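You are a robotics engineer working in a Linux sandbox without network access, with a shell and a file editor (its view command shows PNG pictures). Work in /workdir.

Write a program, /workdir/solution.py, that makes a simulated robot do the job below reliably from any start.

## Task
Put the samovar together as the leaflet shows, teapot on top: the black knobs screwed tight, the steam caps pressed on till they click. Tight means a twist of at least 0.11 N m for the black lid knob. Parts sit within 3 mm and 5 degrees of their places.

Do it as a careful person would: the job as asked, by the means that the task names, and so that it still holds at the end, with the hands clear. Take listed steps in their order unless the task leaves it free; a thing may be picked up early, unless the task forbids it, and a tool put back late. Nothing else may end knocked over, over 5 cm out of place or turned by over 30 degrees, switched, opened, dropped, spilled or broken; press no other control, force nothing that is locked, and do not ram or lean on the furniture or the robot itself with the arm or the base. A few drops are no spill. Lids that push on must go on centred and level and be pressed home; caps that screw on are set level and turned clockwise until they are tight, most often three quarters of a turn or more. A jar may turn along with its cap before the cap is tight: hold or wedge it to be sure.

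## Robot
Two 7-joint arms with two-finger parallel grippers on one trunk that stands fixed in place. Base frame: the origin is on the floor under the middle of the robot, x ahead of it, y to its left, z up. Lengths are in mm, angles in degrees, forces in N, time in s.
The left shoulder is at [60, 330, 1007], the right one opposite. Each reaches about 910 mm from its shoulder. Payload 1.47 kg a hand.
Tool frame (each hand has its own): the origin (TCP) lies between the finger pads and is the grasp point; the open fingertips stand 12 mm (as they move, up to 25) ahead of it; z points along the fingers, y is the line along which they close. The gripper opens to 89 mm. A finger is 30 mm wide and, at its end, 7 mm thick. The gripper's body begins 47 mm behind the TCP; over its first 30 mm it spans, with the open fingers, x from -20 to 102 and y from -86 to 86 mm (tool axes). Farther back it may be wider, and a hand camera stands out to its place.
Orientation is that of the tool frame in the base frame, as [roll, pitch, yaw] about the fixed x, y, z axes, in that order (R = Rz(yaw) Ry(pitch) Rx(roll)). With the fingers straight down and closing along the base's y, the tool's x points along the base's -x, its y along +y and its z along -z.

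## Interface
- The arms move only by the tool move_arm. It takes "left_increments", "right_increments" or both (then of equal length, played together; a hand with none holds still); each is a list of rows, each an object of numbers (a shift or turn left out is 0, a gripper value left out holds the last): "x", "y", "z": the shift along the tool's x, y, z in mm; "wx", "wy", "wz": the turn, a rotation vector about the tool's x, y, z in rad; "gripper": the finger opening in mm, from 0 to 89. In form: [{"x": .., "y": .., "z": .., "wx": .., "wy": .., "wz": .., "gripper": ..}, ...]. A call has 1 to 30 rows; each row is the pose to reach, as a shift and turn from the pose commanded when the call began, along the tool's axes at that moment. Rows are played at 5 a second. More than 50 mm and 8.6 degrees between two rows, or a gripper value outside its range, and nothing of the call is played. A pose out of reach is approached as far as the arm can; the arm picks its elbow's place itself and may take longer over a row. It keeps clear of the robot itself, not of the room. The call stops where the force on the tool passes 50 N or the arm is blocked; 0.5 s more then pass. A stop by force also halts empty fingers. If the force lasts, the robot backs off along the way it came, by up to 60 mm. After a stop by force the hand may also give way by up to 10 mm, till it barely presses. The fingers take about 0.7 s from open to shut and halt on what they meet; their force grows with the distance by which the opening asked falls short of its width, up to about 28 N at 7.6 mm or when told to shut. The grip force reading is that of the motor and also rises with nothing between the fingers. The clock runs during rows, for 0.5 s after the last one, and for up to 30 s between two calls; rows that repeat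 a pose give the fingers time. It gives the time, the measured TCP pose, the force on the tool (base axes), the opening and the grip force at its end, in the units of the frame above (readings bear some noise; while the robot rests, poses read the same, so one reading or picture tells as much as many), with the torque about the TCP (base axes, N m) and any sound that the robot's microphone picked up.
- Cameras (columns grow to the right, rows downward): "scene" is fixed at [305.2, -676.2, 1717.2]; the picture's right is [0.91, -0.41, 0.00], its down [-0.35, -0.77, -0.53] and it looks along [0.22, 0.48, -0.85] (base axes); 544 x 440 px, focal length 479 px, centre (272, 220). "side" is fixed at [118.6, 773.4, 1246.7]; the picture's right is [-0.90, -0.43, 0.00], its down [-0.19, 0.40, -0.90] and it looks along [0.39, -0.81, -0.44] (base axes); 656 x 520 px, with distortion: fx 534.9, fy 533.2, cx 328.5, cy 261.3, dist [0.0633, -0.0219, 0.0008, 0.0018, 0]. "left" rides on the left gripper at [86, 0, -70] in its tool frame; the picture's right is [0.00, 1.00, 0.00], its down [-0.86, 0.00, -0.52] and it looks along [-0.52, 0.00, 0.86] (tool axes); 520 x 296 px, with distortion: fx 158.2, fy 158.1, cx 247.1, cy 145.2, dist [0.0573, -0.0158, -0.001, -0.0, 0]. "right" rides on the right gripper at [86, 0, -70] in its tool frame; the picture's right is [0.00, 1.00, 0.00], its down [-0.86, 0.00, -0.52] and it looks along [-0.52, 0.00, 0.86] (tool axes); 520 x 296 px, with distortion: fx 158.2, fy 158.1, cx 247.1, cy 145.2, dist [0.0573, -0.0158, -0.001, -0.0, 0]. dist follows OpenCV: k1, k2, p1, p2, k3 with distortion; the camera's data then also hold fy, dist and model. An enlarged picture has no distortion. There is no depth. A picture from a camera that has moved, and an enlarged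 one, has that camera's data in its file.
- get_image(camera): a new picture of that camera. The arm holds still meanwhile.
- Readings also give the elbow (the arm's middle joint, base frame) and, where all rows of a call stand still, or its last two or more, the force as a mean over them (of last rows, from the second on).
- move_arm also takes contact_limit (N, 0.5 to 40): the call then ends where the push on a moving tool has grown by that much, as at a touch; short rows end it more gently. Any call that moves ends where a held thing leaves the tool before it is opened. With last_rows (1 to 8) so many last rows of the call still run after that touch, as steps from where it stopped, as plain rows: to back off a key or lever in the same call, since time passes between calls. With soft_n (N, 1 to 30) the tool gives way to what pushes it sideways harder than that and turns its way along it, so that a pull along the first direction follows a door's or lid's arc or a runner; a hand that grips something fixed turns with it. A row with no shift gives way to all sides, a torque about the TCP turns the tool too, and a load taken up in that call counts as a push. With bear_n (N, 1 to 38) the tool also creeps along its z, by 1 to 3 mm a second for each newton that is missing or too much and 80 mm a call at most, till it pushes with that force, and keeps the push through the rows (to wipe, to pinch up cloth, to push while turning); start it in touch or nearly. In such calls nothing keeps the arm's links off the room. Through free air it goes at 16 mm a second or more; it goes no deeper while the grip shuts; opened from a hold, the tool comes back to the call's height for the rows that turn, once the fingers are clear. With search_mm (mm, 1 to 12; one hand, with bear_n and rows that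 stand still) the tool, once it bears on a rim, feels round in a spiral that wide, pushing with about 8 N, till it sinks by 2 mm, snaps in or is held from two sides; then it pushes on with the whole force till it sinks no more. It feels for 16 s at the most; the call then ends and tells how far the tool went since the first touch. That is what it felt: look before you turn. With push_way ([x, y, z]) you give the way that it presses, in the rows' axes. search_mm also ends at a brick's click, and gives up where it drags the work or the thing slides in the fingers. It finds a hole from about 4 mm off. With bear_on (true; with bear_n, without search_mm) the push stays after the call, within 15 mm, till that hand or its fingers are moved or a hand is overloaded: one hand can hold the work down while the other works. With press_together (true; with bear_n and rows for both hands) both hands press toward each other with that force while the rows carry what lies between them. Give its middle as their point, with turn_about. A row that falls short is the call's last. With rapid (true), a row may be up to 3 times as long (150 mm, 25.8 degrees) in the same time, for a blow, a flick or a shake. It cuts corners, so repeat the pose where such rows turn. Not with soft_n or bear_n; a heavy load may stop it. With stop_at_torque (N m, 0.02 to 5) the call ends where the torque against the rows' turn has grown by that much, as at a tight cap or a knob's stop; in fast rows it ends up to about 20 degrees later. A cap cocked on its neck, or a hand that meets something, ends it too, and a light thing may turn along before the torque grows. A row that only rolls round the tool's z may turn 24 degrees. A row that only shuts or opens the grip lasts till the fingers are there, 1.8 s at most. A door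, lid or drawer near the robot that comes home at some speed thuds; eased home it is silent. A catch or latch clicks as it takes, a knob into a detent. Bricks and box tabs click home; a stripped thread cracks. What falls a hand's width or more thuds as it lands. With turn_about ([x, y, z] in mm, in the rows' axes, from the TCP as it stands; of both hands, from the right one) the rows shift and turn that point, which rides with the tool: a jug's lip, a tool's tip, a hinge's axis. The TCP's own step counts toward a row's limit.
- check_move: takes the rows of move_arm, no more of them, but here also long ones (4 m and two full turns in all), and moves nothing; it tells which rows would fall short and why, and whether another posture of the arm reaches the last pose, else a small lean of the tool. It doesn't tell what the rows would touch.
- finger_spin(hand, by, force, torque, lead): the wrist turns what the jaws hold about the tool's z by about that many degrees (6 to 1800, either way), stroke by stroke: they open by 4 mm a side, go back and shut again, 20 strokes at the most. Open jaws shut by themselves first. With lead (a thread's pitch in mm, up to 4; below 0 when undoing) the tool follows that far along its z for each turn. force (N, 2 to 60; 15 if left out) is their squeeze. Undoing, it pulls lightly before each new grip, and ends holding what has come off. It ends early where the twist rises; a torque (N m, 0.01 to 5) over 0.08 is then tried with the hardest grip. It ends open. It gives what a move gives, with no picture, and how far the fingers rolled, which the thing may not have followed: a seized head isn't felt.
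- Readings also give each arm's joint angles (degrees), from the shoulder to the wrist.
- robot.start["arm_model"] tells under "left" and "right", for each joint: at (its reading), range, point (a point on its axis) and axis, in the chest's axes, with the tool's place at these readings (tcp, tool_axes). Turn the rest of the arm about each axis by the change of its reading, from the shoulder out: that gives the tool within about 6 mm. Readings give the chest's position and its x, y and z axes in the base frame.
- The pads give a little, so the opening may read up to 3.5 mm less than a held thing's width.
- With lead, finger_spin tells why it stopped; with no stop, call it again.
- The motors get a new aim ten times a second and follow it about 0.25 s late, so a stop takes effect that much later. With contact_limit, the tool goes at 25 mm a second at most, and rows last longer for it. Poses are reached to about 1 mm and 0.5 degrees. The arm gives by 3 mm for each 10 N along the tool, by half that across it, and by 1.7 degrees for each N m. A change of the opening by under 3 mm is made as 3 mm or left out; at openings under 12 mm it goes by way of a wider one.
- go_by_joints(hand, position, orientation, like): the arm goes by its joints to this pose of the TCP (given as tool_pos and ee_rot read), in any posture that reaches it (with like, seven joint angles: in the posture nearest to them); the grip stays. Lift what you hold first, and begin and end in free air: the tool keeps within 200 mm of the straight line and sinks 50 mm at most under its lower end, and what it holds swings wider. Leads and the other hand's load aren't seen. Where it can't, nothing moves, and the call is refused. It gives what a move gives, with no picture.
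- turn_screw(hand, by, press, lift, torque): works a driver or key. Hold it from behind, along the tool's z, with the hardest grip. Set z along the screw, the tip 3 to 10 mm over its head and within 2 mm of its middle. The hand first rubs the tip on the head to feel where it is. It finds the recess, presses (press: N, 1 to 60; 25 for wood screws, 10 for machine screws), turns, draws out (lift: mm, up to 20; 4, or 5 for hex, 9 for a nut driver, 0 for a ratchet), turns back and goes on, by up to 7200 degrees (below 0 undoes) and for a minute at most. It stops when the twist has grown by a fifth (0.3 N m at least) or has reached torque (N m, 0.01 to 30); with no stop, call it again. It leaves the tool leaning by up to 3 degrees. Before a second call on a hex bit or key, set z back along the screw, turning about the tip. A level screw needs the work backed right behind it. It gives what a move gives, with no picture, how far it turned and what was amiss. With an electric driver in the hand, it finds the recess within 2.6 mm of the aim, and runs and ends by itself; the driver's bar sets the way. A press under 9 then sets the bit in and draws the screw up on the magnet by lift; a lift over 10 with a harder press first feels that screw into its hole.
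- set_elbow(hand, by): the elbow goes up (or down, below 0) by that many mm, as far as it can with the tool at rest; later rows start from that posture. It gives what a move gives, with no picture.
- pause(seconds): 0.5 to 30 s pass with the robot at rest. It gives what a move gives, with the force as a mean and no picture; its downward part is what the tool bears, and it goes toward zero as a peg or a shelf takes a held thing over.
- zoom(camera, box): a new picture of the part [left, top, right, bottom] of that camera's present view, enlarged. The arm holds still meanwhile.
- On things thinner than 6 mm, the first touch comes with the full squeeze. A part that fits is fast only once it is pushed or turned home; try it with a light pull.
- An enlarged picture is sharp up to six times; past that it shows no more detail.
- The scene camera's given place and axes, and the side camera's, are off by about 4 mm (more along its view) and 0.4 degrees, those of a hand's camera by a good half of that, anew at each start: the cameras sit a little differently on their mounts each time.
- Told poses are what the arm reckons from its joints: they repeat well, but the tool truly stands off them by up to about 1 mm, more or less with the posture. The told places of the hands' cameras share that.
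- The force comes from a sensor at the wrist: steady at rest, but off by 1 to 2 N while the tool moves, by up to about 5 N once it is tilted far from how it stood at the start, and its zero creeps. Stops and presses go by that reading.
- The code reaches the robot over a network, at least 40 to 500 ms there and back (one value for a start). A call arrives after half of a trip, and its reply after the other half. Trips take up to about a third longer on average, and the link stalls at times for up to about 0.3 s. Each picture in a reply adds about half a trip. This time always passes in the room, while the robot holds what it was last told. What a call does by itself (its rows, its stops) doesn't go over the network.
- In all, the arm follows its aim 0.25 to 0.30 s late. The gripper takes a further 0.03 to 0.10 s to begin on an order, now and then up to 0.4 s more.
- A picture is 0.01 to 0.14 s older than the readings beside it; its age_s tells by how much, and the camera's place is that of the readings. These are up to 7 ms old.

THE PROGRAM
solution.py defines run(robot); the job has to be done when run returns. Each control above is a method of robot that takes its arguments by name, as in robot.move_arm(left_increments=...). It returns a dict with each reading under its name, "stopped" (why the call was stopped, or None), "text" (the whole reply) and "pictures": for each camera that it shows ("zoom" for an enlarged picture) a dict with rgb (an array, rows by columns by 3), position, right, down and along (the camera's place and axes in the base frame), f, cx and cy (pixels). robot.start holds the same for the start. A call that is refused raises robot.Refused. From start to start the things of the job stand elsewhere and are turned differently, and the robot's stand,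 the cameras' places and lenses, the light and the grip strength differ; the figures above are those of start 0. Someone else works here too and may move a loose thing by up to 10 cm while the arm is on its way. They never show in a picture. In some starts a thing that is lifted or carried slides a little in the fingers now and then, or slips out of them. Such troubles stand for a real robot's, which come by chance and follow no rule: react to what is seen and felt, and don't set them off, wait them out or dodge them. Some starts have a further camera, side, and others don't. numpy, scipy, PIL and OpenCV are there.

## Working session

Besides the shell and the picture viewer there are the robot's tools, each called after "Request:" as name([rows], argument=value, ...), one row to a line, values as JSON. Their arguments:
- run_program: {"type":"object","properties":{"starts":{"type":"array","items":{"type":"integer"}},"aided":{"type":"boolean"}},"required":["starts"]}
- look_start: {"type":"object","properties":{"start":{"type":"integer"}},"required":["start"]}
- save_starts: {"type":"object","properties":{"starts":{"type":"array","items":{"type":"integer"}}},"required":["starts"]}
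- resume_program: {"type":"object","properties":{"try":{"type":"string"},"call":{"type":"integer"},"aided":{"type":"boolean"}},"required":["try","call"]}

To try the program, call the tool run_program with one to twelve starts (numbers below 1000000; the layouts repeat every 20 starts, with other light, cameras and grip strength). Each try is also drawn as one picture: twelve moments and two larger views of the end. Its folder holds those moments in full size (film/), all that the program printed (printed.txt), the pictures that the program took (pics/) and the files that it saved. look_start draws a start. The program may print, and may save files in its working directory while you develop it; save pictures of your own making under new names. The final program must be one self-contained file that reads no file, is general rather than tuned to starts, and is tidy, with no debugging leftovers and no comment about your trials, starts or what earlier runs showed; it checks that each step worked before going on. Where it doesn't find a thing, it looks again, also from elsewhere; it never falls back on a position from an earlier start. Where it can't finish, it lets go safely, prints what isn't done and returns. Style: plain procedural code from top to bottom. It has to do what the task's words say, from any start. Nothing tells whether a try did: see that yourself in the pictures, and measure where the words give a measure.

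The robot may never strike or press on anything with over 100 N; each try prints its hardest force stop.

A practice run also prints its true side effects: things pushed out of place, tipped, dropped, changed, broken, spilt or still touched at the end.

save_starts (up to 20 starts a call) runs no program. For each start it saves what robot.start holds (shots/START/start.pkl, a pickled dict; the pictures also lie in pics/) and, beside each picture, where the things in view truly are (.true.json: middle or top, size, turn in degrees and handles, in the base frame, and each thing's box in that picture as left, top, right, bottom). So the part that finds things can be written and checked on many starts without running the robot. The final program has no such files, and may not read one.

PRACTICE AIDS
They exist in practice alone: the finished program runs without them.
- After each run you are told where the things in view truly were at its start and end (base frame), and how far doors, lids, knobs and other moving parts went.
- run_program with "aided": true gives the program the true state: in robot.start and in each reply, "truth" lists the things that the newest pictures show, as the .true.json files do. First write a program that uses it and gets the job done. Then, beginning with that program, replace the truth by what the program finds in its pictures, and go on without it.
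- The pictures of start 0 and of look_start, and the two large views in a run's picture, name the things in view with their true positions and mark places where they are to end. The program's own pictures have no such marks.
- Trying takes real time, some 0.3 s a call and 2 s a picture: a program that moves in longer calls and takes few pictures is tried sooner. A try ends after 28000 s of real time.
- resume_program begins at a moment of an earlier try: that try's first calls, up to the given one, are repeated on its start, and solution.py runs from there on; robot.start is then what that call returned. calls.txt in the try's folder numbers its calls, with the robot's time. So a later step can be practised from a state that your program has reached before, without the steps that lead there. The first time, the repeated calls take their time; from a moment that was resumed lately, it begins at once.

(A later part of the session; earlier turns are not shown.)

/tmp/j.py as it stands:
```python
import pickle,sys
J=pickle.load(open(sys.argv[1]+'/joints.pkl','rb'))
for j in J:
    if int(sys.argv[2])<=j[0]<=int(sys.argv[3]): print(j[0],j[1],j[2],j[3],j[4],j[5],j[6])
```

```bash
cd /workdir && sed -n '/== state 6 /,/#249/p' runs/031_start119/log.txt | cut -c1-190; python /tmp/j.py runs/031_start119 240 250 | cut -c1-150 | tail -3;  python /tmp/j.py runs/031_start119 340 341 | cut -c1-150; echo ======; sed -n '/== state 1 /,/== state 2/p' runs/031_start118/log.txt | grep -v caught | cut -c1-175
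```

```text
  == state 6 at call 354
STEP knob final  left [543.6 240.5 776.9 | az 0.0 lean 0.0] [544.6 -14.7 956.2 | az -88.3 lean 0.0] [-45. -18.  -4. 114.  -1.  85.   1.] real 749
  fit61 #359 locate knob share 0.82 d[-0.59  0.23 -0.24  0.    0.    0.  ] -> [536.0 240.7 740.2 | az 0.0 lean 0.0]
    #361 t714 move_arm left n2 {'contact_limit': 3} p[542.9, 241.0, 776.3] F[0.5, 0.5, 1.3] T[-0.05, 0.04, 0.01] o38.9 g0.0  
  fit62 #364 check_hold knob share 0.84 d[-1.07  0.11 -0.87 -0.05  0.08 -0.  ] -> [534.4 241.2 785.0 | az -0.0 lean 0.1]
  fit63 #367 sight knob share 0.83 d[ 0.93 -1.07 -0.92  0.    0.    0.  ] -> [543.9 39.2 922.6 | az 0.0 lean 0.0]
  fit64 #367 fit_spin knob share 0.66 d[ 0.    0.    0.    0.    0.   -0.96] -> [543.9 39.2 922.6 | az -1.0 lean 0.0]
  fit65 #368 check_hold knob share 0.78 d[-0.03 -0.56  0.67  0.25 -0.07 -0.  ] -> [544.4 -8.0 945.5 | az -88.1 lean 0.2]
    #371 t730 move_arm left n3 {'contact_limit': 4} p[545.0, -16.2, 958.5] F[0.2, 0.7, 1.6] T[-0.04, 0.04, 0.01] o22.3 g27.7 stopped in row 3 (left hand): touch 
  caught knob False pull -0.35 lowered 0.0
    #426 t850 move_arm left n11 {'stop_at_torque': 0.06} p[548.2, -15.2, 955.5] F[2.3, 0.4, 1.0] T[-0.06, -0.1, -0.09] o22.8 g28.0 stopped in row 3 (left hand): the torque grew by the amount
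  tight after 59 calls [-0.06  0.02  0.01] [-0.63  0.65  1.26]
  fit66 #434 sight knob share 0.85 d[ 1.92  0.36 -0.74  0.    0.    0.  ] -> [545.8 39.6 922.7 | az 0.0 lean 0.0]
  fit67 #434 fit_spin knob share 0.63 d[ 0.    0.    0.    0.    0.   -3.29] -> [545.8 39.6 922.7 | az -3.3 lean 0.0]
    #436 t861 move_arm left n3 {'contact_limit': 10} p[551.1, -16.1, 955.7] F[-0.6, -0.01, 1.12] T[-0.09, 0.04, 0.02] o22.8 g28.4  
  fit68 #438 sight knob share 0.85 d[ 0.08  0.03 -0.79  0.    0.    0.  ] -> [545.9 39.6 922.7 | az 0.0 lean 0.0]
  fit69 #438 fit_spin knob share 0.67 d[0.   0.   0.   0.   0.   1.56] -> [545.9 39.6 922.7 | az 1.6 lean 0.0]
    #440 t865 move_arm left n3 {'contact_limit': 10} p[549.7, -16.2, 955.7] F[-0.31, 0.07, 1.38] T[-0.07, 0.03, 0.06] o22.8 g28.0  
  fit70 #442 sight knob share 0.85 d[ 0.1   0.05 -0.73  0.    0.    0.  ] -> [546.0 39.6 922.8 | az 0.0 lean 0.0]
  fit71 #442 fit_spin knob share 0.57 d[ 0.    0.    0.    0.    0.   -0.06] -> [546.0 39.6 922.8 | az -0.1 lean 0.0]
  fit72 #445 seen_pose knob share 0.92 d[ 0.22  0.1  -0.71  0.08 -0.28 -0.  ] -> [547.0 -8.2 919.1 | az -89.0 lean 0.3]
  == state 7 at call 445
STEP cap final  left [537.9 305.8 768.6 | az 0.0 lean 0.0] [593.9 40.5 947.9 | az 1.0 lean 0.0] [ 11.  28.  33.  78. -15.  78. -27.] real 943
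  fit73 #448 locate cap share 0.81 d[-0.94  0.11 -0.16  0.    0.    0.  ] -> [537.0 305.9 740.3 | az 0.0 lean 0.0]
    #450 t882 move_arm left n2 {'contact_limit': 3} p[537.0, 306.0, 768.5] F[0.2, 0.5, 1.0] T[-0.04, 0.0, 0.01] o32.4 g0.1  
  fit74 #453 check_hold cap share 0.65 d[-0.95  0.1  -1.   -0.01  0.37  0.  ] -> [536.0 305.9 784.3 | az 0.0 lean 0.3]
  fit75 #455 sight cap share 0.78 d[-0.24 -0.01 -1.11  0.    0.    0.  ] -> [545.7 39.6 922.4 | az 0.0 lean 0.0]
  fit76 #455 fit_spin cap share 0.58 d[0.   0.   0.   0.   0.   0.19] -> [545.7 39.6 922.4 | az 0.2 lean 0.0]
  fit77 #456 check_hold cap share 0.52 d[ 0.34  0.01  0.36  0.   -0.02  0.  ] -> [595.0 40.7 942.2 | az 1.0 lean 0.2]
  fit78 #456 check_hold cap share 0.52 d[ 0.34  0.01  0.36  0.   -0.02  0.  ] -> [595.0 40.7 942.2 | az 1.0 lean 0.2]
  fit79 #456 check_hold cap share 0.44 d[0.06 0.06 0.42 0.   0.48 0.01] -> [595.8 40.8 942.3 | az 1.0 lean 7.7]
  fit80 #456 check_hold cap share 0.46 d[ 0.98 -0.03  0.53 -0.05 -0.67  0.07] -> [594.5 40.7 942.4 | az 1.1 lean 7.1]
  fit81 #456 check_hold cap share 0.34 d[-0.22  0.1   0.79  0.01  2.09  0.11] -> [596.9 40.9 943.0 | az 1.1 lean 16.1]
  fit82 #456 check_hold cap share 0.52 d[ 2.49 -0.08  1.46  0.04 -1.   -0.06] -> [594.6 40.6 943.7 | az 1.0 lean 16.8]
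    #459 t893 move_arm left n3 {'contact_limit': 4} p[594.0, 40.6, 953.0] F[-0.4, 0.7, 1.0] T[-0.07, 0.04, 0.01] o16.1 g27.6 stopped in row 3 (left hand): touch 
  caught cap False pull 0.29 lowered -0.6
    #462 t898 move_arm left n9 {'contact_limit': 24} p[593.7, 40.3, 947.7] F[-5.0, 3.6, 13.7] T[0.04, 0.04, 0.0] o16.1 g28.4  {'heard': 'snap'}
  fit83 #466 seen_pose cap share 0.69 d[-0.53 -0.33 -0.7   0.29  0.04  0.  ] -> [593.2 40.3 919.1 | az 1.2 lean 0.3]
  == state 8 at call 466
STEP cap final  right [341.9 1.9 770.4 | az 56.0 lean 8.0] [494.7 38.5 949.7 | az -178.8 lean 8.0] [-42. -19.  -7. 114.  -2.  85.   2.] real 975
  fit84 #471 locate cap share 0.76 d[ 1.1   3.77 -0.16  0.    0.    0.  ] -> [341.3 3.1 740.3 | az 56.0 lean 0.0]
    #473 t922 move_arm right n2 {'contact_limit': 3} p[342.5, 4.8, 770.0] F[-0.5, 0.3, -0.3] T[-0.02, -0.07, 0.01] o32.4 g0.1  
  fit85 #476 check_hold cap share 0.75 d[-0.68 -1.07 -0.68 -0.03  0.2   0.13] -> [340.7 2.9 784.3 | az 56.1 lean 0.1]
  fit86 #479 sight cap share 0.67 d[-0.77  0.72 -1.03  0.    0.    0.  ] -> [544.9 40.4 922.5 | az 0.0 lean 0.0]
  fit87 #479 fit_spin cap share 0.37 d[0.   0.   0.   0.   0.   1.99] -> [544.9 40.4 922.5 | az 2.0 lean 0.0]
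  fit88 #480 check_hold cap share 0.67 d[-0.49 -0.05  0.49  0.04 -0.25 -0.03] -> [497.8 38.5 942.9 | az -179.1 lean 0.1]
    #483 t937 move_arm right n3 {'contact_limit': 4} p[494.2, 39.7, 950.4] F[-0.3, 0.5, 0.1] T[-0.03, -0.08, -0.01] o16.1 g27.8 stopped in row 3 (right hand): touch 
  caught cap False pull -0.58 lowered 0.0
    #486 t941 move_arm right n7 {'contact_limit': 24} p[494.3, 39.5, 949.0] F[-4.5, -3.5, 13.9] T[-0.15, -0.02, -0.04] o16.1 g27.5  {'heard': 'snap'}
  fit89 #490 seen_pose cap share 0.76 d[-0.09 -0.85 -0.57 -0.12 -0.39 -0.  ] -> [496.9 38.5 919.2 | az -178.8 lean 0.4]
  == state 9 at call 490
STEP crown final  left [526.7 481.9 791.2 | az 4.0 lean 0.0] [544.9 40.4 989.2 | az 1.2 lean 0.0] [-31. -20. -15. 114.  -5.  85.   5.] real 1012
  fit90 #494 locate crown share 0.91 d[-1.3   0.08 -0.57  0.    0.    0.  ] -> [525.4 482.0 739.9 | az 4.0 lean 0.0]
    #496 t962 move_arm left n2 {'contact_limit': 3} p[525.5, 482.6, 791.3] F[0.6, 0.8, 1.6] T[-0.1, 0.06, 0.0] o88.8 g0.1  
  fit91 #499 check_hold crown share 0.88 d[ 0.11  0.05 -0.08 -0.01 -0.17  0.  ] -> [525.5 482.3 784.2 | az 4.0 lean 0.2]
  fit92 #502 sight crown share 0.79 d[-0.22  0.14 -0.67  0.    0.    0.  ] -> [544.7 40.5 962.8 | az 0.0 lean 0.0]
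  fit93 #504 check_hold crown share 0.84 d[ 0.09 -0.    0.09  0.06  0.05 -0.  ] -> [545.7 41.1 981.3 | az 1.3 lean 0.2]
    #507 t978 move_arm left n5 {'contact_limit': 4} p[545.6, 40.1, 989.7] F[0.2, 0.5, 1.6] T[-0.11, 0.0, 0.0] o83.5 g27.9 stopped in row 5 (left hand): touch 
  caught crown False pull -1.38 lowered 0.0
  fit94 #512 seen_pose crown share 0.89 d[ 0.5  -0.77 -0.34 -0.12 -0.22 -0.  ] -> [545.2 39.7 938.2 | az 1.2 lean 0.2]
  == state 10 at call 512
STEP teapot final  right [381.9 -302.6 818.3 | az 129.5 lean 8.0] [543.0 38.4 1052.3 | az 31.1 lean 8.0] [-74. -20.  19. 114.   6.  85.  -6.] real 1044
  fit95 #517 locate teapot share 0.85 d[ 0.62  1.01 -0.43  0.    0.    0.05] -> [380.9 -299.5 740.1 | az -170.4 lean 0.0]
    #519 t1003 move_arm right n2 {'contact_limit': 3} p[382.5, -300.9, 818.0] F[-0.7, 0.2, -0.5] T[0.01, -0.09, -0.02] o71.3 g0.1  
  fit96 #522 check_hold teapot share 0.79 d[ 0.74 -1.46 -1.26 -0.73 -0.11 -0.52] -> [381.3 -300.7 783.6 | az -170.9 lean 0.7]
  fit97 #525 sight teapot share 0.91 d[-0.86  0.95  0.03  0.    0.    0.  ] -> [544.4 40.7 983.5 | az 0.0 lean 0.0]
  fit98 #526 check_hold teapot share 0.81 d[ 1.02  0.32  0.51  0.18 -0.79  0.37] -> [546.3 40.1 1003.8 | az 91.4 lean 0.8]
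    #529 t1018 move_arm right n3 {'contact_limit': 4} p[543.4, 39.3, 1053.0] F[-0.6, 0.4, -2.3] T[-0.05, -0.1, -0.03] o55.7 g28.0 stopped in row 3 (right hand): touch 
  caught teapot False pull 0.07 lowered -0.2
  fit99 #534 seen_pose teapot share 0.81 d[ 1.56 -0.36  0.1  -0.1  -0.65  0.06] -> [545.9 40.3 974.6 | az 91.2 lean 0.7]
  == state 11 at call 534
STEP strainer final  right [542.6 -416.3 800.2 | az -8.0 lean 8.0] [544.0 38.3 1063.2 | az 46.2 lean 8.0] [  8.  24.  42.  72. -19.  82.  16.] real 1074
  fit100 #539 locate strainer share 0.79 d[ 3.11  1.32 -0.33  0.    0.    0.  ] -> [548.5 -415.3 740.2 | az -8.0 lean 0.0]
    #541 t1041 move_arm right n2 {'contact_limit': 3} p[546.2, -414.9, 800.0] F[-0.6, 0.3, -0.6] T[-0.02, -0.09, -0.02] o69.2 g0.1  
  fit101 #544 check_hold strainer share 0.93 d[-0.17 -0.16 -0.2  -0.17  0.14  0.16] -> [548.1 -415.4 784.7 | az -7.8 lean 0.3]
  fit102 #547 sight strainer share 0.73 d[-1.08 -0.37 -0.04  0.    0.    0.  ] -> [544.8 39.9 1029.4 | az 0.0 lean 0.0]
  fit103 #548 check_hold strainer share 0.77 d[ 0.07 -0.01 -0.05  0.02 -0.16  0.09] -> [544.8 39.4 1053.1 | az 46.2 lean 0.3]
    #551 t1058 move_arm right n6 {'contact_limit': 4} p[543.5, 38.4, 1063.4] F[-0.7, 0.1, 0.2] T[0.0, -0.12, -0.04] o52.4 g27.6 stopped in row 6 (right hand): touch 
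  caught strainer False pull -0.87 lowered 0.0
  fit104 #556 seen_pose strainer share 0.97 d[ 0.43 -0.09 -0.23 -0.31  0.03 -0.  ] -> [545.3 39.8 1003.3 | az 46.2 lean 0.3]
  == state 12 at call 556
STEP teapot lid final  right [465.5 -134.2 783.7 | az 86.0 lean 16.0] [542.1 36.5 1083.7 | az 46.2 lean 16.0] [  6.  24.  43.  71. -16.  82.   0.] real 1105
  fit105 #561 locate teapot lid share 0.92 d[-1.18  2.74 -0.19  0.    0.    0.  ] -> [464.6 -126.8 740.3 | az 86.0 lean 0.0]
    #563 t1082 move_arm right n2 {'contact_limit': 3} p[464.2, -131.9, 783.4] F[-0.7, 0.1, -0.4] T[0.04, -0.1, -0.05] o31.5 g0.1  
  fit106 #566 check_hold teapot lid share 0.84 d[ 0.03  0.09 -0.5  -0.18 -0.02  0.04] -> [464.3 -126.3 785.0 | az 86.1 lean 0.3]
  fit107 #568 sight teapot lid share 0.67 d[-0.3   0.67 -0.18  0.    0.    0.  ] -> [545.0 40.5 1038.3 | az 0.0 lean 0.0]
  fit108 #569 check_hold teapot lid share 0.83 d[-0.07 -0.06 -0.12 -0.01  0.04 -0.02] -> [545.8 40.7 1062.0 | az 46.0 lean 0.1]
    #572 t1095 move_arm right n3 {'contact_limit': 4} p[541.5, 36.6, 1083.3] F[-0.6, 0.0, 0.2] T[0.02, -0.08, -0.05] o15.6 g28.1 stopped in row 3 (right hand): touch 
  caught teapot lid False pull -0.92 lowered 0.0
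  fit109 #577 seen_pose teapot lid share 0.90 d[ 0.32 -0.53 -0.6  -0.15 -0.2  -0.  ] -> [545.3 40.0 1039.9 | az 46.2 lean 0.3]
Done: the samovar is put together.
real 1137
248 pause right [542.7, 92.6, 973.0] [-179.7, -7.8, 91.6] [-112.4, -37.7, 136.6, 73.7, 33.0, 75.5, -68.1] [172.9, -150.2, 1215.1]
249 move_arm right [542.5, 93.1, 958.8] [-179.6, -7.8, 91.7] [-111.9, -38.3, 136.5, 75.3, 33.7, 73.8, -68.8] [171.9, -146.9, 1212.8]
250 pause right [542.5, 93.1, 958.8] [-179.6, -7.8, 91.6] [-111.9, -38.3, 136.5, 75.3, 33.7, 73.8, -68.8] [171.9, -146.9, 1212.8]
340 move_arm right [542.0, 92.2, 957.8] [-180.0, -7.6, 91.9] [14.6, 35.3, 35.3, 77.3, -15.0, 68.1, -43.1] [249.8, -248.8, 1220.7]
341 move_arm right [542.0, 92.2, 958.1] [180.0, -7.6, 91.8] [14.6, 35.3, 35.3, 77.3, -15.0, 68.1, -43.0] [250.0, -249.0, 1221.9]
======
  == state 1 at call 84
STEP pan relay  right [521.2 -163.6 771.1 | az -97.9 lean 24.0] [324.5 87.2 771.1 | az 90.1 lean 24.0] [ -86.  -31.  124.   98.   27.   66. -148.] real 263
    #87 t212 go_by_joints right n0 {'hand': 'right', 'position': [304.7, -620.1, 1101.8], 'orientation': [179.70000000000002, -0.2000000000000003, -49.90000000000001], 'like':
  fit9 #90 locate pan share 0.79 d[-0.11  0.82 -0.25  0.    0.    0.07] -> [521.9 -157.1 740.3 | az 82.2 lean 0.0]
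    #92 t222 move_arm right n2 {'contact_limit': 3} p[521.3, -163.5, 771.2] F[0.0, -0.3, -0.1] T[0.04, 0.01, 0.0] o66.4 g0.1  
  fit10 #95 check_hold pan share 0.80 d[ 0.1  -0.76 -0.21  0.03 -0.12 -0.1 ] -> [522.3 -157.1 785.1 | az 82.1 lean 0.2]
  fit11 #98 check_hold pan share 0.83 d[ 0.05  0.04  0.02  0.21 -0.18  0.01] -> [324.2 81.0 784.8 | az -90.0 lean 0.1]
    #100 t239 move_arm right n5 {'contact_limit': 2} p[325.6, 87.9, 770.7] F[0.4, -0.4, 0.9] T[0.07, 0.03, -0.01] o50.8 g27.7 stopped in row 5 (right hand): touch 
STEP pan final  right [325.4 17.2 768.4 | az 89.9 lean 62.0] [544.5 -9.2 781.6 | az 90.1 lean 62.0] [  2.  15.  52. 143.  20.   9. -58.] real 296
  fit12 #108 locate pan share 0.80 d[-1.07 -0.84 -0.2   0.    0.    0.03] -> [324.4 81.1 740.4 | az -90.1 lean 0.0]
    #110 t261 move_arm right n2 {'contact_limit': 3} p[324.3, 16.7, 768.5] F[0.5, 0.0, 0.2] T[-0.06, 0.03, 0.06] o32.0 g0.0  
  fit13 #113 check_hold pan share 0.86 d[ 0.37  0.6  -0.53 -0.29  0.25 -0.43] -> [325.3 80.6 784.4 | az -90.6 lean 0.4]
  fit14 #118 sight pan share 0.77 d[ 0.28 -0.02 -0.53  0.    0.   -0.26] -> [544.7 37.0 762.1 | az -0.3 lean 0.0]
  fit15 #119 check_hold pan share 0.71 d[-0.28 -0.31 -3.45 -2.76 -0.14 -0.03] -> [544.8 -43.5 750.4 | az -90.0 lean 2.7]
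    #122 t278 move_arm right n11 {'contact_limit': 4} p[545.2, -95.2, 781.6] F[0.8, -1.0, -0.5] T[-0.07, 0.02, 0.04] o16.8 g28.1 stopped in row 2 (right hand): touch 
  fit16 #125 check_hold pan share 0.69 d[-0.05  0.08 -0.05  0.14 -0.02  0.09] -> [544.6 -28.6 753.3 | az -89.9 lean 0.2]
  fit17 #130 sight pan share 0.76 d[-0.13  0.17 -0.31  0.    0.   -0.09] -> [544.6 37.1 762.3 | az -0.1 lean 0.0]
  fit18 #131 check_hold pan share 0.78 d[ 0.03 -0.45 -0.33 -1.23 -0.13 -0.01] -> [544.4 -43.5 752.7 | az -89.9 lean 1.2]
    #134 t291 move_arm right n12 {'contact_limit': 4} p[545.2, -92.2, 781.6] F[0.3, -0.2, -0.9] T[-0.06, 0.01, 0.05] o16.8 g27.7 stopped in row 3 (right hand): touch 
  fit19 #137 check_hold pan share 0.76 d[-0.39 -0.05  0.58  0.34 -0.29  0.4 ] -> [545.1 -26.0 754.6 | az -90.0 lean 0.5]
  fit20 #142 sight pan share 0.77 d[ 0.96  0.73 -0.06  0.    0.    0.13] -> [545.6 37.9 762.5 | az 0.1 lean 0.0]
  fit21 #143 check_hold pan share 0.74 d[ 0.08 -0.06 -0.03 -0.03  0.29  0.1 ] -> [545.0 -43.1 754.3 | az -89.9 lean 0.4]
    #146 t304 move_arm right n11 {'contact_limit': 4} p[545.8, -91.4, 782.1] F[0.3, 0.1, -1.1] T[-0.14, 0.0, 0.07] o16.8 g28.1 stopped in row 2 (right hand): touch 
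  fit22 #149 check_hold pan share 0.78 d[-0.33 -0.07 -0.04 -0.01 -0.03  0.17] -> [545.5 -25.5 755.0 | az -90.2 lean 0.3]
  fit23 #154 sight pan share 0.76 d[0.08 0.39 0.05 0.   0.   0.13] -> [545.6 38.3 762.6 | az 0.1 lean 0.0]
  fit24 #155 check_hold pan share 0.76 d[ 0.06 -0.03 -0.03 -0.09  0.05  0.01] -> [545.6 -43.0 754.7 | az -90.2 lean 0.4]
    #158 t317 move_arm right n11 {'contact_limit': 4} p[545.7, -90.6, 780.2] F[0.7, -0.6, -0.7] T[-0.13, 0.01, 0.06] o16.8 g27.8 stopped in row 2 (right hand): touch 
  fit25 #161 check_hold pan share 0.77 d[-0.02  0.24  0.01  0.53  0.11  0.  ] -> [545.5 -24.2 752.5 | az -89.9 lean 0.4]
  fit26 #166 sight pan share 0.77 d[-0.54  0.72 -0.08  0.    0.    0.12] -> [545.1 39.0 762.5 | az 0.1 lean 0.0]
  fit27 #167 check_hold pan share 0.75 d[ 0.03 -0.21 -0.17 -0.57 -0.03 -0.06] -> [545.2 -42.7 753.2 | az -89.9 lean 0.3]
    #170 t333 move_arm right n11 {'contact_limit': 4} p[546.1, -8.7, 781.2] F[-0.3, -0.8, -0.9] T[-0.14, 0.07, 0.13] o16.8 g27.8 stopped in row 11 (right hand): touch 
  fit28 #174 sight pan share 0.67 d[ 0.32 -0.14 -0.43  0.    0.    0.66] -> [545.4 38.9 762.2 | az 0.7 lean 0.0]
  fit29 #175 seen_pose pan share 0.66 d[ 0.3  -0.1  -1.5  -0.1   0.18 -0.28] -> [545.5 57.4 752.3 | az -89.5 lean 0.2]
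  fit30 #178 seen_pose pan share 0.70 d[ 0.9  -0.74 -1.68 -0.85  0.01 -0.73] -> [546.1 56.7 752.1 | az -90.0 lean 0.8]
  == state 2 at call 178
```

```bash
cd /workdir; ls; ls dev dev/test; wc -l dev/[a-z]_*.py; cat build.sh
```

```text
__pycache__
build.sh
dev
pics
runs
shots
show.sh
solution.py
start0
test
dev:
a_geo.py
b_parts.py
c_fit.py
d_arm.py
e_find.py
f_look.py
g_plan.py
h_work.py
hooks.py
i_fasten.py
load.py
mont.py
old
rect.py
tools.py
y_job.py
   234 dev/a_geo.py
    74 dev/b_parts.py
   193 dev/c_fit.py
   349 dev/d_arm.py
   345 dev/e_find.py
   205 dev/f_look.py
   335 dev/g_plan.py
   202 dev/h_work.py
   111 dev/i_fasten.py
   215 dev/y_job.py
  2263 total
#!/bin/bash
# build.sh [dev main]: with a dev main, the hooks are added
cd /workdir
if [ -n "$1" ]; then cat dev/[a-y]_*.py dev/tools.py dev/hooks.py "$1" > solution.py; else cat dev/[a-z]_*.py > solution.py; fi
python -m py_compile solution.py && wc -l solution.pyls: cannot access 'dev/test': No such file or directory
```

```bash
cd /workdir; cat dev/y_job.py; cat dev/f_look.py
```

```text
# ---------------------------------------------------------------- the job

def step(name, host, seat, entry, guides, mouth, span, side=None, way=UP, peek=0, near=4, beyond=6, play=0,
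         fasten=None):
    """A step of the leaflet: a part goes on its host. Places and directions are in the host's frame.

    seat, entry, way: where it ends, how far it slides to get there, and the way back out
    guides, mouth, span: the parts that lead it in, and where and how widely to look at those
    side, peek: the side for the camera, and how far to move on to see past the part
    near, beyond, play: how near to its seat it has to get, how far past that to aim, how far it may be set aside
    fasten: what makes it fast there
    """
    return SimpleNamespace(**locals())


ON_LID, CHIMNEY = ("lid", "knob", "cap"), ("tube", "basket")
LEAFLET = [
    step("plug", "boiler", TAP_AT @ shift(z=75.6) @ turn(z=90), 24, ("boiler",), (-108, 0, 95), 30, side=180),
    step("pan", "boiler", shift(0, -34.4, 13.2) @ turn(z=-90), 84, ("boiler",), (0, -53, 22), 40, way=(0, -1, 0),
         near=8, beyond=1, fasten=fasten_pan),
    step("tube", "boiler", shift(z=70), 105, ("boiler",), (0, 0, 140), 50),
    step("basket", "tube", shift(z=45), 100, ("tube",), (0, 0, 145), 30),
    step("lid", "boiler", shift(z=168), 59, CHIMNEY, (0, 0, 227), 28, peek=75, near=3),
    *[step("knob", "lid", stud @ shift(z=11.3), 10, ON_LID, (0, 0, 15), 66, bearing(stud[:2, 3]), near=6.2,
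           fasten=fasten_knob) for stud in STUDS],
    *[step("cap", "lid", vent @ shift(z=11.3), 8, ON_LID, (0, 0, 15), 66, bearing(vent[:2, 3]), near=6.2,
           fasten=fasten_cap) for vent in VENTS],
    step("crown", "lid", shift(z=30), 29, CHIMNEY, (0, 0, 55), 28, peek=35),
    step("teapot", "crown", shift(z=36) @ turn(z=90), 14, ("crown",), (0, 0, 45), 45, play=0.8),
    step("strainer", "teapot", shift(z=29), 34, ("teapot",), (0, 0, 55), 42, play=0.9),
    step("teapot lid", "strainer", shift(z=37), 7, ("teapot", "strainer"), (0, 0, 35), 42, near=3.5,
         play=0.5),
]
# The order in which things are looked for: those that are easy to tell apart come first.
THINGS = ("leaflet", "boiler", "lid", "teapot", "tube", "crown", "pan", "basket", "strainer", "teapot lid", "ring",
          "plug", "knob", "knob", "cap", "cap")
MISHAPS = 6


def loose(name):
    """A part of that name that is still to be fitted; upright ones first."""
    parts = [thing for thing in accounted() if thing.name == name and not thing.fitted]
    if not parts:
        raise Trouble("it is not to be found")
    return min(parts, key=lambda thing: lean(thing.pose) > 10)


def goal_of(task):
    """A step in the base frame."""
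    host = fitted(task.host).pose
    goal = SimpleNamespace(step=task, **vars(task))
    goal.pose, goal.mouth, goal.way = host @ task.seat, place(host, task.mouth), host[:3, :3] @ task.way
    if task.name == "lid":
        goal.pose[:2, 3] = goal.mouth[:2] = fitted("tube").pose[:2, 3]
    if task.name == "teapot":
        goal.pose[:3, :3] = (cell.boiler.pose @ task.seat)[:3, :3]
    if task.side is not None:
        goal.side = task.side + bearing(host[:3, 0])
    return goal


def relay(move):
    """Take a part from one place on the table to another."""
    arm, thing = move.arm, move.thing
    take(move)
    lift(arm, thing, thing.pose @ move.grip.away)
    set_down(arm, move.end)
    if lean(move.start) > 10:
        examine(thing, True)


def mount_part(move):
    """Put a part in its seat, fasten it and check it. One that is there already is turned, fastened or seated anew."""
    arm, thing, goal = move.arm, move.thing, move.goal
    take(move)
    offset = thing.pose[:3, 3] - move.end[:3, 3]
    if not thing.seated and length(offset) < 4:
        if SYMMETRY[thing.name] == ROUND and not goal.fasten:
            move.end = min(alike(thing.name, move.end), key=lambda pose: length(difference(thing.pose, pose)[3:]))
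        play(arm, [move.end @ inverse(arm.hold)] * 2, contact_limit=8)
    elif not (thing.seated and goal.fasten):
        to_go = goal.entry + 15 - offset @ goal.way
        engaged = length(np.cross(offset, goal.way)) < 8 and to_go > 15
        lift(arm, thing, drawn_out(goal, arm.aim, to_go) if engaged else thing.pose @ move.grip.away)
        seat = slide_home(arm, goal, move.end)
        move.end = raised(seat, move.end[2, 3] - seat[2, 3])
    thing.pose, thing.seated, arm.load, arm.way_out = move.end, True, None, [backed(arm.aim, 40)]
    if goal.fasten:
        goal.fasten(arm, thing, goal)
    let_go(arm)
    inspect(arm, thing)
    thing.fitted = True


def lower(arm):
    """Lower what the fingers have caught until it touches something, and let it go there."""
    play(arm, [raised(arm.pose, cell.table - arm.pose[2, 3])], 8, contact_limit=3)
    fingers(arm, arm.opening + 8)
    arm.way_out = None
    play(arm, [backed(arm.aim, 60)], contact_limit=12)


def free_hand(move):
    """Back the working hand out of where it is, put back what it still holds, and park it."""
    arm = cell.working
    if arm is None:
        return
    order("pause", seconds=1)
    if arm.load and (arm.knocked or not max(arm.shut - 5, 3) < arm.opening < arm.shut + 5):
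        if arm.opening > 3:
            lower(arm)
        arm.load.missing, arm.load, cell.fell = True, None, True
    if arm.way_out:
        if not arm.load and 3 < arm.opening < arm.grip.slack - 2:
            fingers(arm, arm.grip.slack)
        if play(arm, arm.way_out, contact_limit=12)["stopped"] and arm.load:
            arm.load.seated = True
            let_go(arm)
    if arm.load:
        set_down(arm, way_down(arm) if aloft(arm.load.name, move.start) else move.start)
    park(arm)


def recover(move, goal):
    """After a mishap see where everything is now. A part that is nowhere on the table may be in its seat."""
    free_hand(move)
    if not (move and move.thing.seated):
        search(goal=goal)
    if move and move.thing.missing and move.goal.host:
        move.thing.missing, move.thing.seated = False, True


def do_step(task):
    """Bring a part to its place, through whatever goes wrong on the way. Tells whether it got there."""
    move, mishaps, upset = None, 0, False
    for _ in range(3 * MISHAPS):
        try:
            if upset:
                recover(move, goal_of(task))
                upset = False
            if not (move and move.thing.seated):
                move = next_move(loose(task.name), goal_of(task))
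            if move.goal.host:
                mount_part(move)
                return True
            relay(move)
        except Trouble as trouble:
            print(f"Trouble with the {PARTS[task.name].title}: {trouble}")
            mishaps, upset = mishaps + 1, True
            if mishaps > MISHAPS:
                break
    give_up(move)
    return False


def check_plug():
    """What falls may hit the tap plug. If that has been turned out of true, it no longer counts as fitted."""
    arm, plug, cell.fell = cell.working, cell.plug, False
    cloud = place(plug.pose, CLOUDS["plug"])
    if overlook(arm, cloud.mean(0), 200, 0):
        poses = [plug.pose @ turn(z=angle) for angle in range(0, 180, 15)]
        pose, share = best_fit(look_at(arm, cloud), SHAPES["plug"], poses, (2, 2, 1.5, 1, 1, 6), screens(arm, plug), 5)
        if share > 0.5 and abs(wrap(difference(goal_of(LEAFLET[0]).pose, pose)[5], 180)) > 5:
            plug.pose, plug.fitted, plug.seated = pose, False, False


def give_up(move):
    """Put down what is held, if need be right where it is."""
    arm = cell.working
    if not succeeds(lambda: free_hand(move), 1) and arm.load:
        succeeds(lambda: lower(arm), 1)
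        arm.load = None


def set_up(robot):
    start = robot.start
    cell.robot, cell.working, cell.table, cell.heard, cell.fell = robot, None, TABLE_HEIGHT, "", False
    cell.things = [SimpleNamespace(name=name, pose=None, missing=True, seated=False, fitted=name == "boiler")
                   for name in THINGS]
    cell.leaflet, cell.boiler, cell.plug = (cell.things[THINGS.index(name)] for name in ("leaflet", "boiler", "plug"))
    cell.arms = {hand: SimpleNamespace(hand=hand, side=side, load=None, way_out=None, shunned=[])
                 for hand, side in (("left", 1), ("right", -1))}
    note(start)
    for hand, arm in cell.arms.items():
        arm.shoulder = np.array(start["chest position"]) + start["arm_model"][hand]["point"][0]
        arm.aim, arm.lens = arm.pose, start["pictures"][hand]
        arm.mount = inverse(arm.pose) @ camera_pose(arm.lens)


def succeeds(action, times):
    """Try something up to so many times. Tells whether it worked."""
    for _ in range(times):
        try:
            action()
            return True
        except Trouble as trouble:
            print(f"Trouble: {trouble}")
    return False


def assemble(robot):
    set_up(robot)
    left = list(LEAFLET)
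    if succeeds(get_bearings, 3):
        while left and do_step(left[0]):
            left.pop(0)
            if cell.fell and succeeds(check_plug, 1) and not cell.plug.fitted:
                left.insert(0, LEAFLET[0])
    succeeds(lambda: cell.working and park(cell.working), 2)
    if left:
        print("Not done: " + ", ".join(PARTS[task.name].title for task in left))
    else:
        print("Done: the samovar is put together.")


# ---------------------------------------------------------------- looking

SPINS = (0, 45, -45)
# Each view of the boiler: the turn from the arm's heading, the slant, the distance and the tool's tilt.
BOILER_VIEWS = ((-145, 50, 230, -30), (-100, 5, 200, 30), (-50, 35, 230, -20), (0, 0, 200, 35), (45, 10, 290, 0),
                (95, 45, 230, -25), (140, 0, 200, 25))


def camera_pose(picture):
    pose = shift(*picture["position"])
    pose[:3, :3] = np.column_stack([picture["right"], picture["down"], picture["along"]])
    pose[:3, :3] = Rotation.from_matrix(pose[:3, :3]).as_matrix()
    return pose


def hand_solids(arm):
    return [block("grey", box[0:2], box[2:4], box[4:6], arm.pose) for box in hand_boxes(arm.opening)[:9]]


def zoomed(arm, box):
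    picture = cell.robot.zoom(camera=arm.hand, box=[int(round(edge)) for edge in box])["pictures"]["zoom"]
    return dict(picture, arm=arm, tool=arm.pose, camera=arm.pose @ arm.mount, hand=hand_solids(arm))


def look_at(arm, points, margin=12.0):
    """An enlarged picture from a hand's camera that takes in the points."""
    whole = dict(arm.lens, camera=arm.pose @ arm.mount)
    pixels, depth = project(whole, points)
    size = np.array(whole["rgb"].shape[1::-1], float)
    border = margin * whole["f"] / max(np.median(depth), 50)
    low, high = (pixels.min(0) - border).clip(0, size), (pixels.max(0) + border).clip(0, size)
    half = size / 2 * np.clip(((high - low) / size).max(), 1 / 6, 0.9)
    middle = ((low + high) / 2).clip(half, size - half)
    return zoomed(arm, (*(middle - half), *(middle + half)))


def screens(arm, *without):
    """What may stand between a hand's camera and the things that it looks at."""
    result = hand_solids(arm)
    for thing in others(*without):
        if not thing.missing:
            result += posed(SHAPES[thing.name], arm.pose @ arm.hold if thing is arm.load else thing.pose)
    return result


def viewpoint(point, azimuth, slant, distance, tilt=0.0):
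    """The tool pose whose camera sees a point from an azimuth, slanted off the vertical."""
    eye = shift(*point) @ turn(z=azimuth) @ turn(y=slant) @ shift(z=distance)
    return shift(*eye[:3, 3]) @ downward(azimuth, tilt) @ shift(-86, 0, 70)


def cheapest(options, further, patience=5):
    """Of (cost, item) pairs the best one, once further(item) -> (cost, result) is added."""
    best = np.inf, None
    for cost, item in sorted(options, key=lambda option: option[0]):
        if cost >= best[0] or patience == 0:
            break
        more, result = further(item)
        patience -= more < np.inf
        if cost + more < best[0]:
            best = cost + more, result
    return best


def overlook(arm, point, height, spin, slant=0):
    """Bring a hand's camera to look down on a point, about as asked. Tells whether there was room for that."""
    azimuth, balls, options = bearing(point - arm.shoulder) + spin, scenery(), []
    for rise, angle in product((0, 50, 100), range(-40, 36, 5)):
        pose = viewpoint(point, azimuth, angle, (height + rise) / np.cos(np.radians(angle)), 15 - angle)
        options.append((strain(arm, pose) + abs(abs(angle) - slant) / 6 + rise / 10, pose))
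    pose = cheapest(options, lambda pose: (0 if free_gap(arm, pose, WIDEST, balls) > 20 else np.inf, pose))[1]
    if pose is not None:
        travel(arm, pose, WIDEST)
    return pose is not None


def survey(spin):
    """Pictures of the whole table from above; each hand takes its own half."""
    views = []
    for arm in sorted(cell.arms.values(), key=lambda arm: arm is not cell.working):
        for back, out in ((445, 150), (145, 150), (220, 450), (445, 450)):
            point = np.array([cell.top[1, 0] - back, cell.top[:, 1].mean() + arm.side * out, cell.table])
            if overlook(arm, point, 430, spin, 15 if spin else 0):
                views.append(zoomed(arm, (arm.lens["cx"] - 147, 0, arm.lens["cx"] + 147, 167)))
    return views


def accounted(*without):
    return [thing for thing in others(*without) if not thing.missing]


def under_boiler(name, pose):
    return length((place(pose, CLOUDS[name].mean(0)) - cell.boiler.pose[:3, 3])[:2]) < 68


def look_for(thing, views, fallen=False):
    """Find a thing in the views and note its pose; what is fitted to the boiler has gone along with that."""
    riders = [other for other in others() if thing is cell.boiler and other.fitted and other is not thing]
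    hints = [] if thing.missing else [thing.pose]
    pose = find(thing.name, views, accounted(thing, *riders), fallen and thing.name in PARTS, hints)
    thing.missing = pose is None or thing.name in PARTS and under_boiler(thing.name, pose)
    if not thing.missing:
        for rider in riders:
            rider.pose = pose @ inverse(thing.pose) @ rider.pose
        thing.pose = pose


def examine(thing, fallen):
    """Look at a part closely from two sides, to settle how it lies."""
    cloud = place(thing.pose, CLOUDS[thing.name])
    arm = cell.arms["left" if cloud[:, 1].mean() > 0 else "right"]
    views = [look_at(arm, cloud, 35) for spin in (-45, 45) if overlook(arm, cloud.mean(0), 200, spin, 30)]
    if views:
        look_for(thing, views, fallen)


def take_stock(views, fallen):
    """See whether the things on the table are where they were, and find those that are not."""
    for thing in accounted():
        if thing is cell.boiler or not (thing.fitted or thing.seated):
            known = accounted(thing)
            thing.missing = not judge(scenes_of(views, known), thing.name, thing.pose, 3, known)[1]
    sought = [thing for thing in cell.things if thing.missing]
    for thing in sought:
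        look_for(thing, views, fallen)
    for thing in sought:
        if not thing.missing and thing.name in PARTS and (fallen or thing.name in ("lid", "teapot")):
            examine(thing, fallen)


def look_aloft(thing, goal):
    """Look for a part on and in the samovar, from three sides; keep clear of where it may stick up."""
    middle = np.r_[cell.boiler.pose[:2, 3], max(goal.mouth[2], cell.table + 150)]
    arm, rim = cell.arms["left" if middle[1] > 0 else "right"], np.vstack([middle + ring(85, 0, 20), goal.mouth])
    last, thing.pose = thing.pose, drawn_out(goal, goal.pose, goal.entry)
    views = [look_at(arm, rim, 20) for spin in (0, -60, 60) if overlook(arm, middle, 190, spin, 25)]
    pose = find_aloft(thing.name, views, goal, accounted(thing)) if len(views) > 1 else None
    thing.pose, thing.missing = last if pose is None else pose, pose is None


def lost():
    return [thing for thing in cell.things if thing.missing and thing.name in PARTS]


def search(spins=SPINS, goal=None):
    """Look over the table, if need be from other sides too, until every part is accounted for. While one is being
    brought to a goal on the samovar, look there as well."""
    views = []
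    for spin in spins:
        views += survey(spin)
        take_stock(views, True)
        for thing in lost() if goal else ():
            look_aloft(thing, goal)
        if not lost():
            return


def calibrate(arm):
    """Look at the boiler from all sides to learn how the hand's camera sits, and where the boiler is."""
    boiler, views, balls = cell.boiler, [], scenery()
    middle = place(boiler.pose, [0, 0, 165])
    heading = bearing(middle - arm.shoulder)
    for offset in (0, 15):
        for spin, slant, distance, tilt in BOILER_VIEWS:
            poses = [viewpoint(middle, heading + spin + offset, slant - lack, distance, tilt * scale + lack)
                     for scale in (1, 0.6, 0.2) for lack in (0, 12, -12, 24, -24, 36)]
            poses = [pose for pose in poses if strain(arm, pose) < 30 and free_gap(arm, pose, WIDEST, balls) > 20]
            if poses:
                travel(arm, poses[0], WIDEST)
                views.append(look_at(arm, place(boiler.pose, CLOUDS["boiler"][CLOUDS["boiler"][:, 2] > 60]), 5))
        correction, pose, share = fit_mount(views, boiler.pose)
        if len(views) > 4 and share > 0.66:
            break
    if share < 0.45:
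        raise Trouble(f"the {arm.hand} camera did not get a good look at the boiler")
    arm.mount, boiler.pose, cell.table = arm.mount @ correction, pose, pose[2, 3]


def get_bearings():
    """Find the table, the leaflet and the boiler, set the cameras right by the boiler, then find the parts."""
    views = [dict(arm.lens, arm=arm, camera=camera_pose(arm.lens)) for arm in cell.arms.values()]
    for view in views:
        view["arm"].tint = table_tint([view])
    measure_table(views)
    park(cell.arms["right"])
    views = []
    for spin in SPINS:
        views += survey(spin)
        for arm in cell.arms.values():
            arm.tint = table_tint([view for view in views if view["arm"] is arm])
        measure_table(views)
        for thing in cell.leaflet, cell.boiler:
            look_for(thing, views)
        if len(accounted()) == 2:
            break
    if cell.boiler.missing:
        raise Trouble("the boiler is not to be found")
    for arm in sorted(cell.arms.values(), key=lambda arm: arm is not cell.working):
        calibrate(arm)
    cell.leaflet.missing = True
    take_stock([dict(view, camera=view["tool"] @ view["arm"].mount) for view in views], False)
    if any(thing.missing for thing in cell.things):
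        search(SPINS[1:])
```

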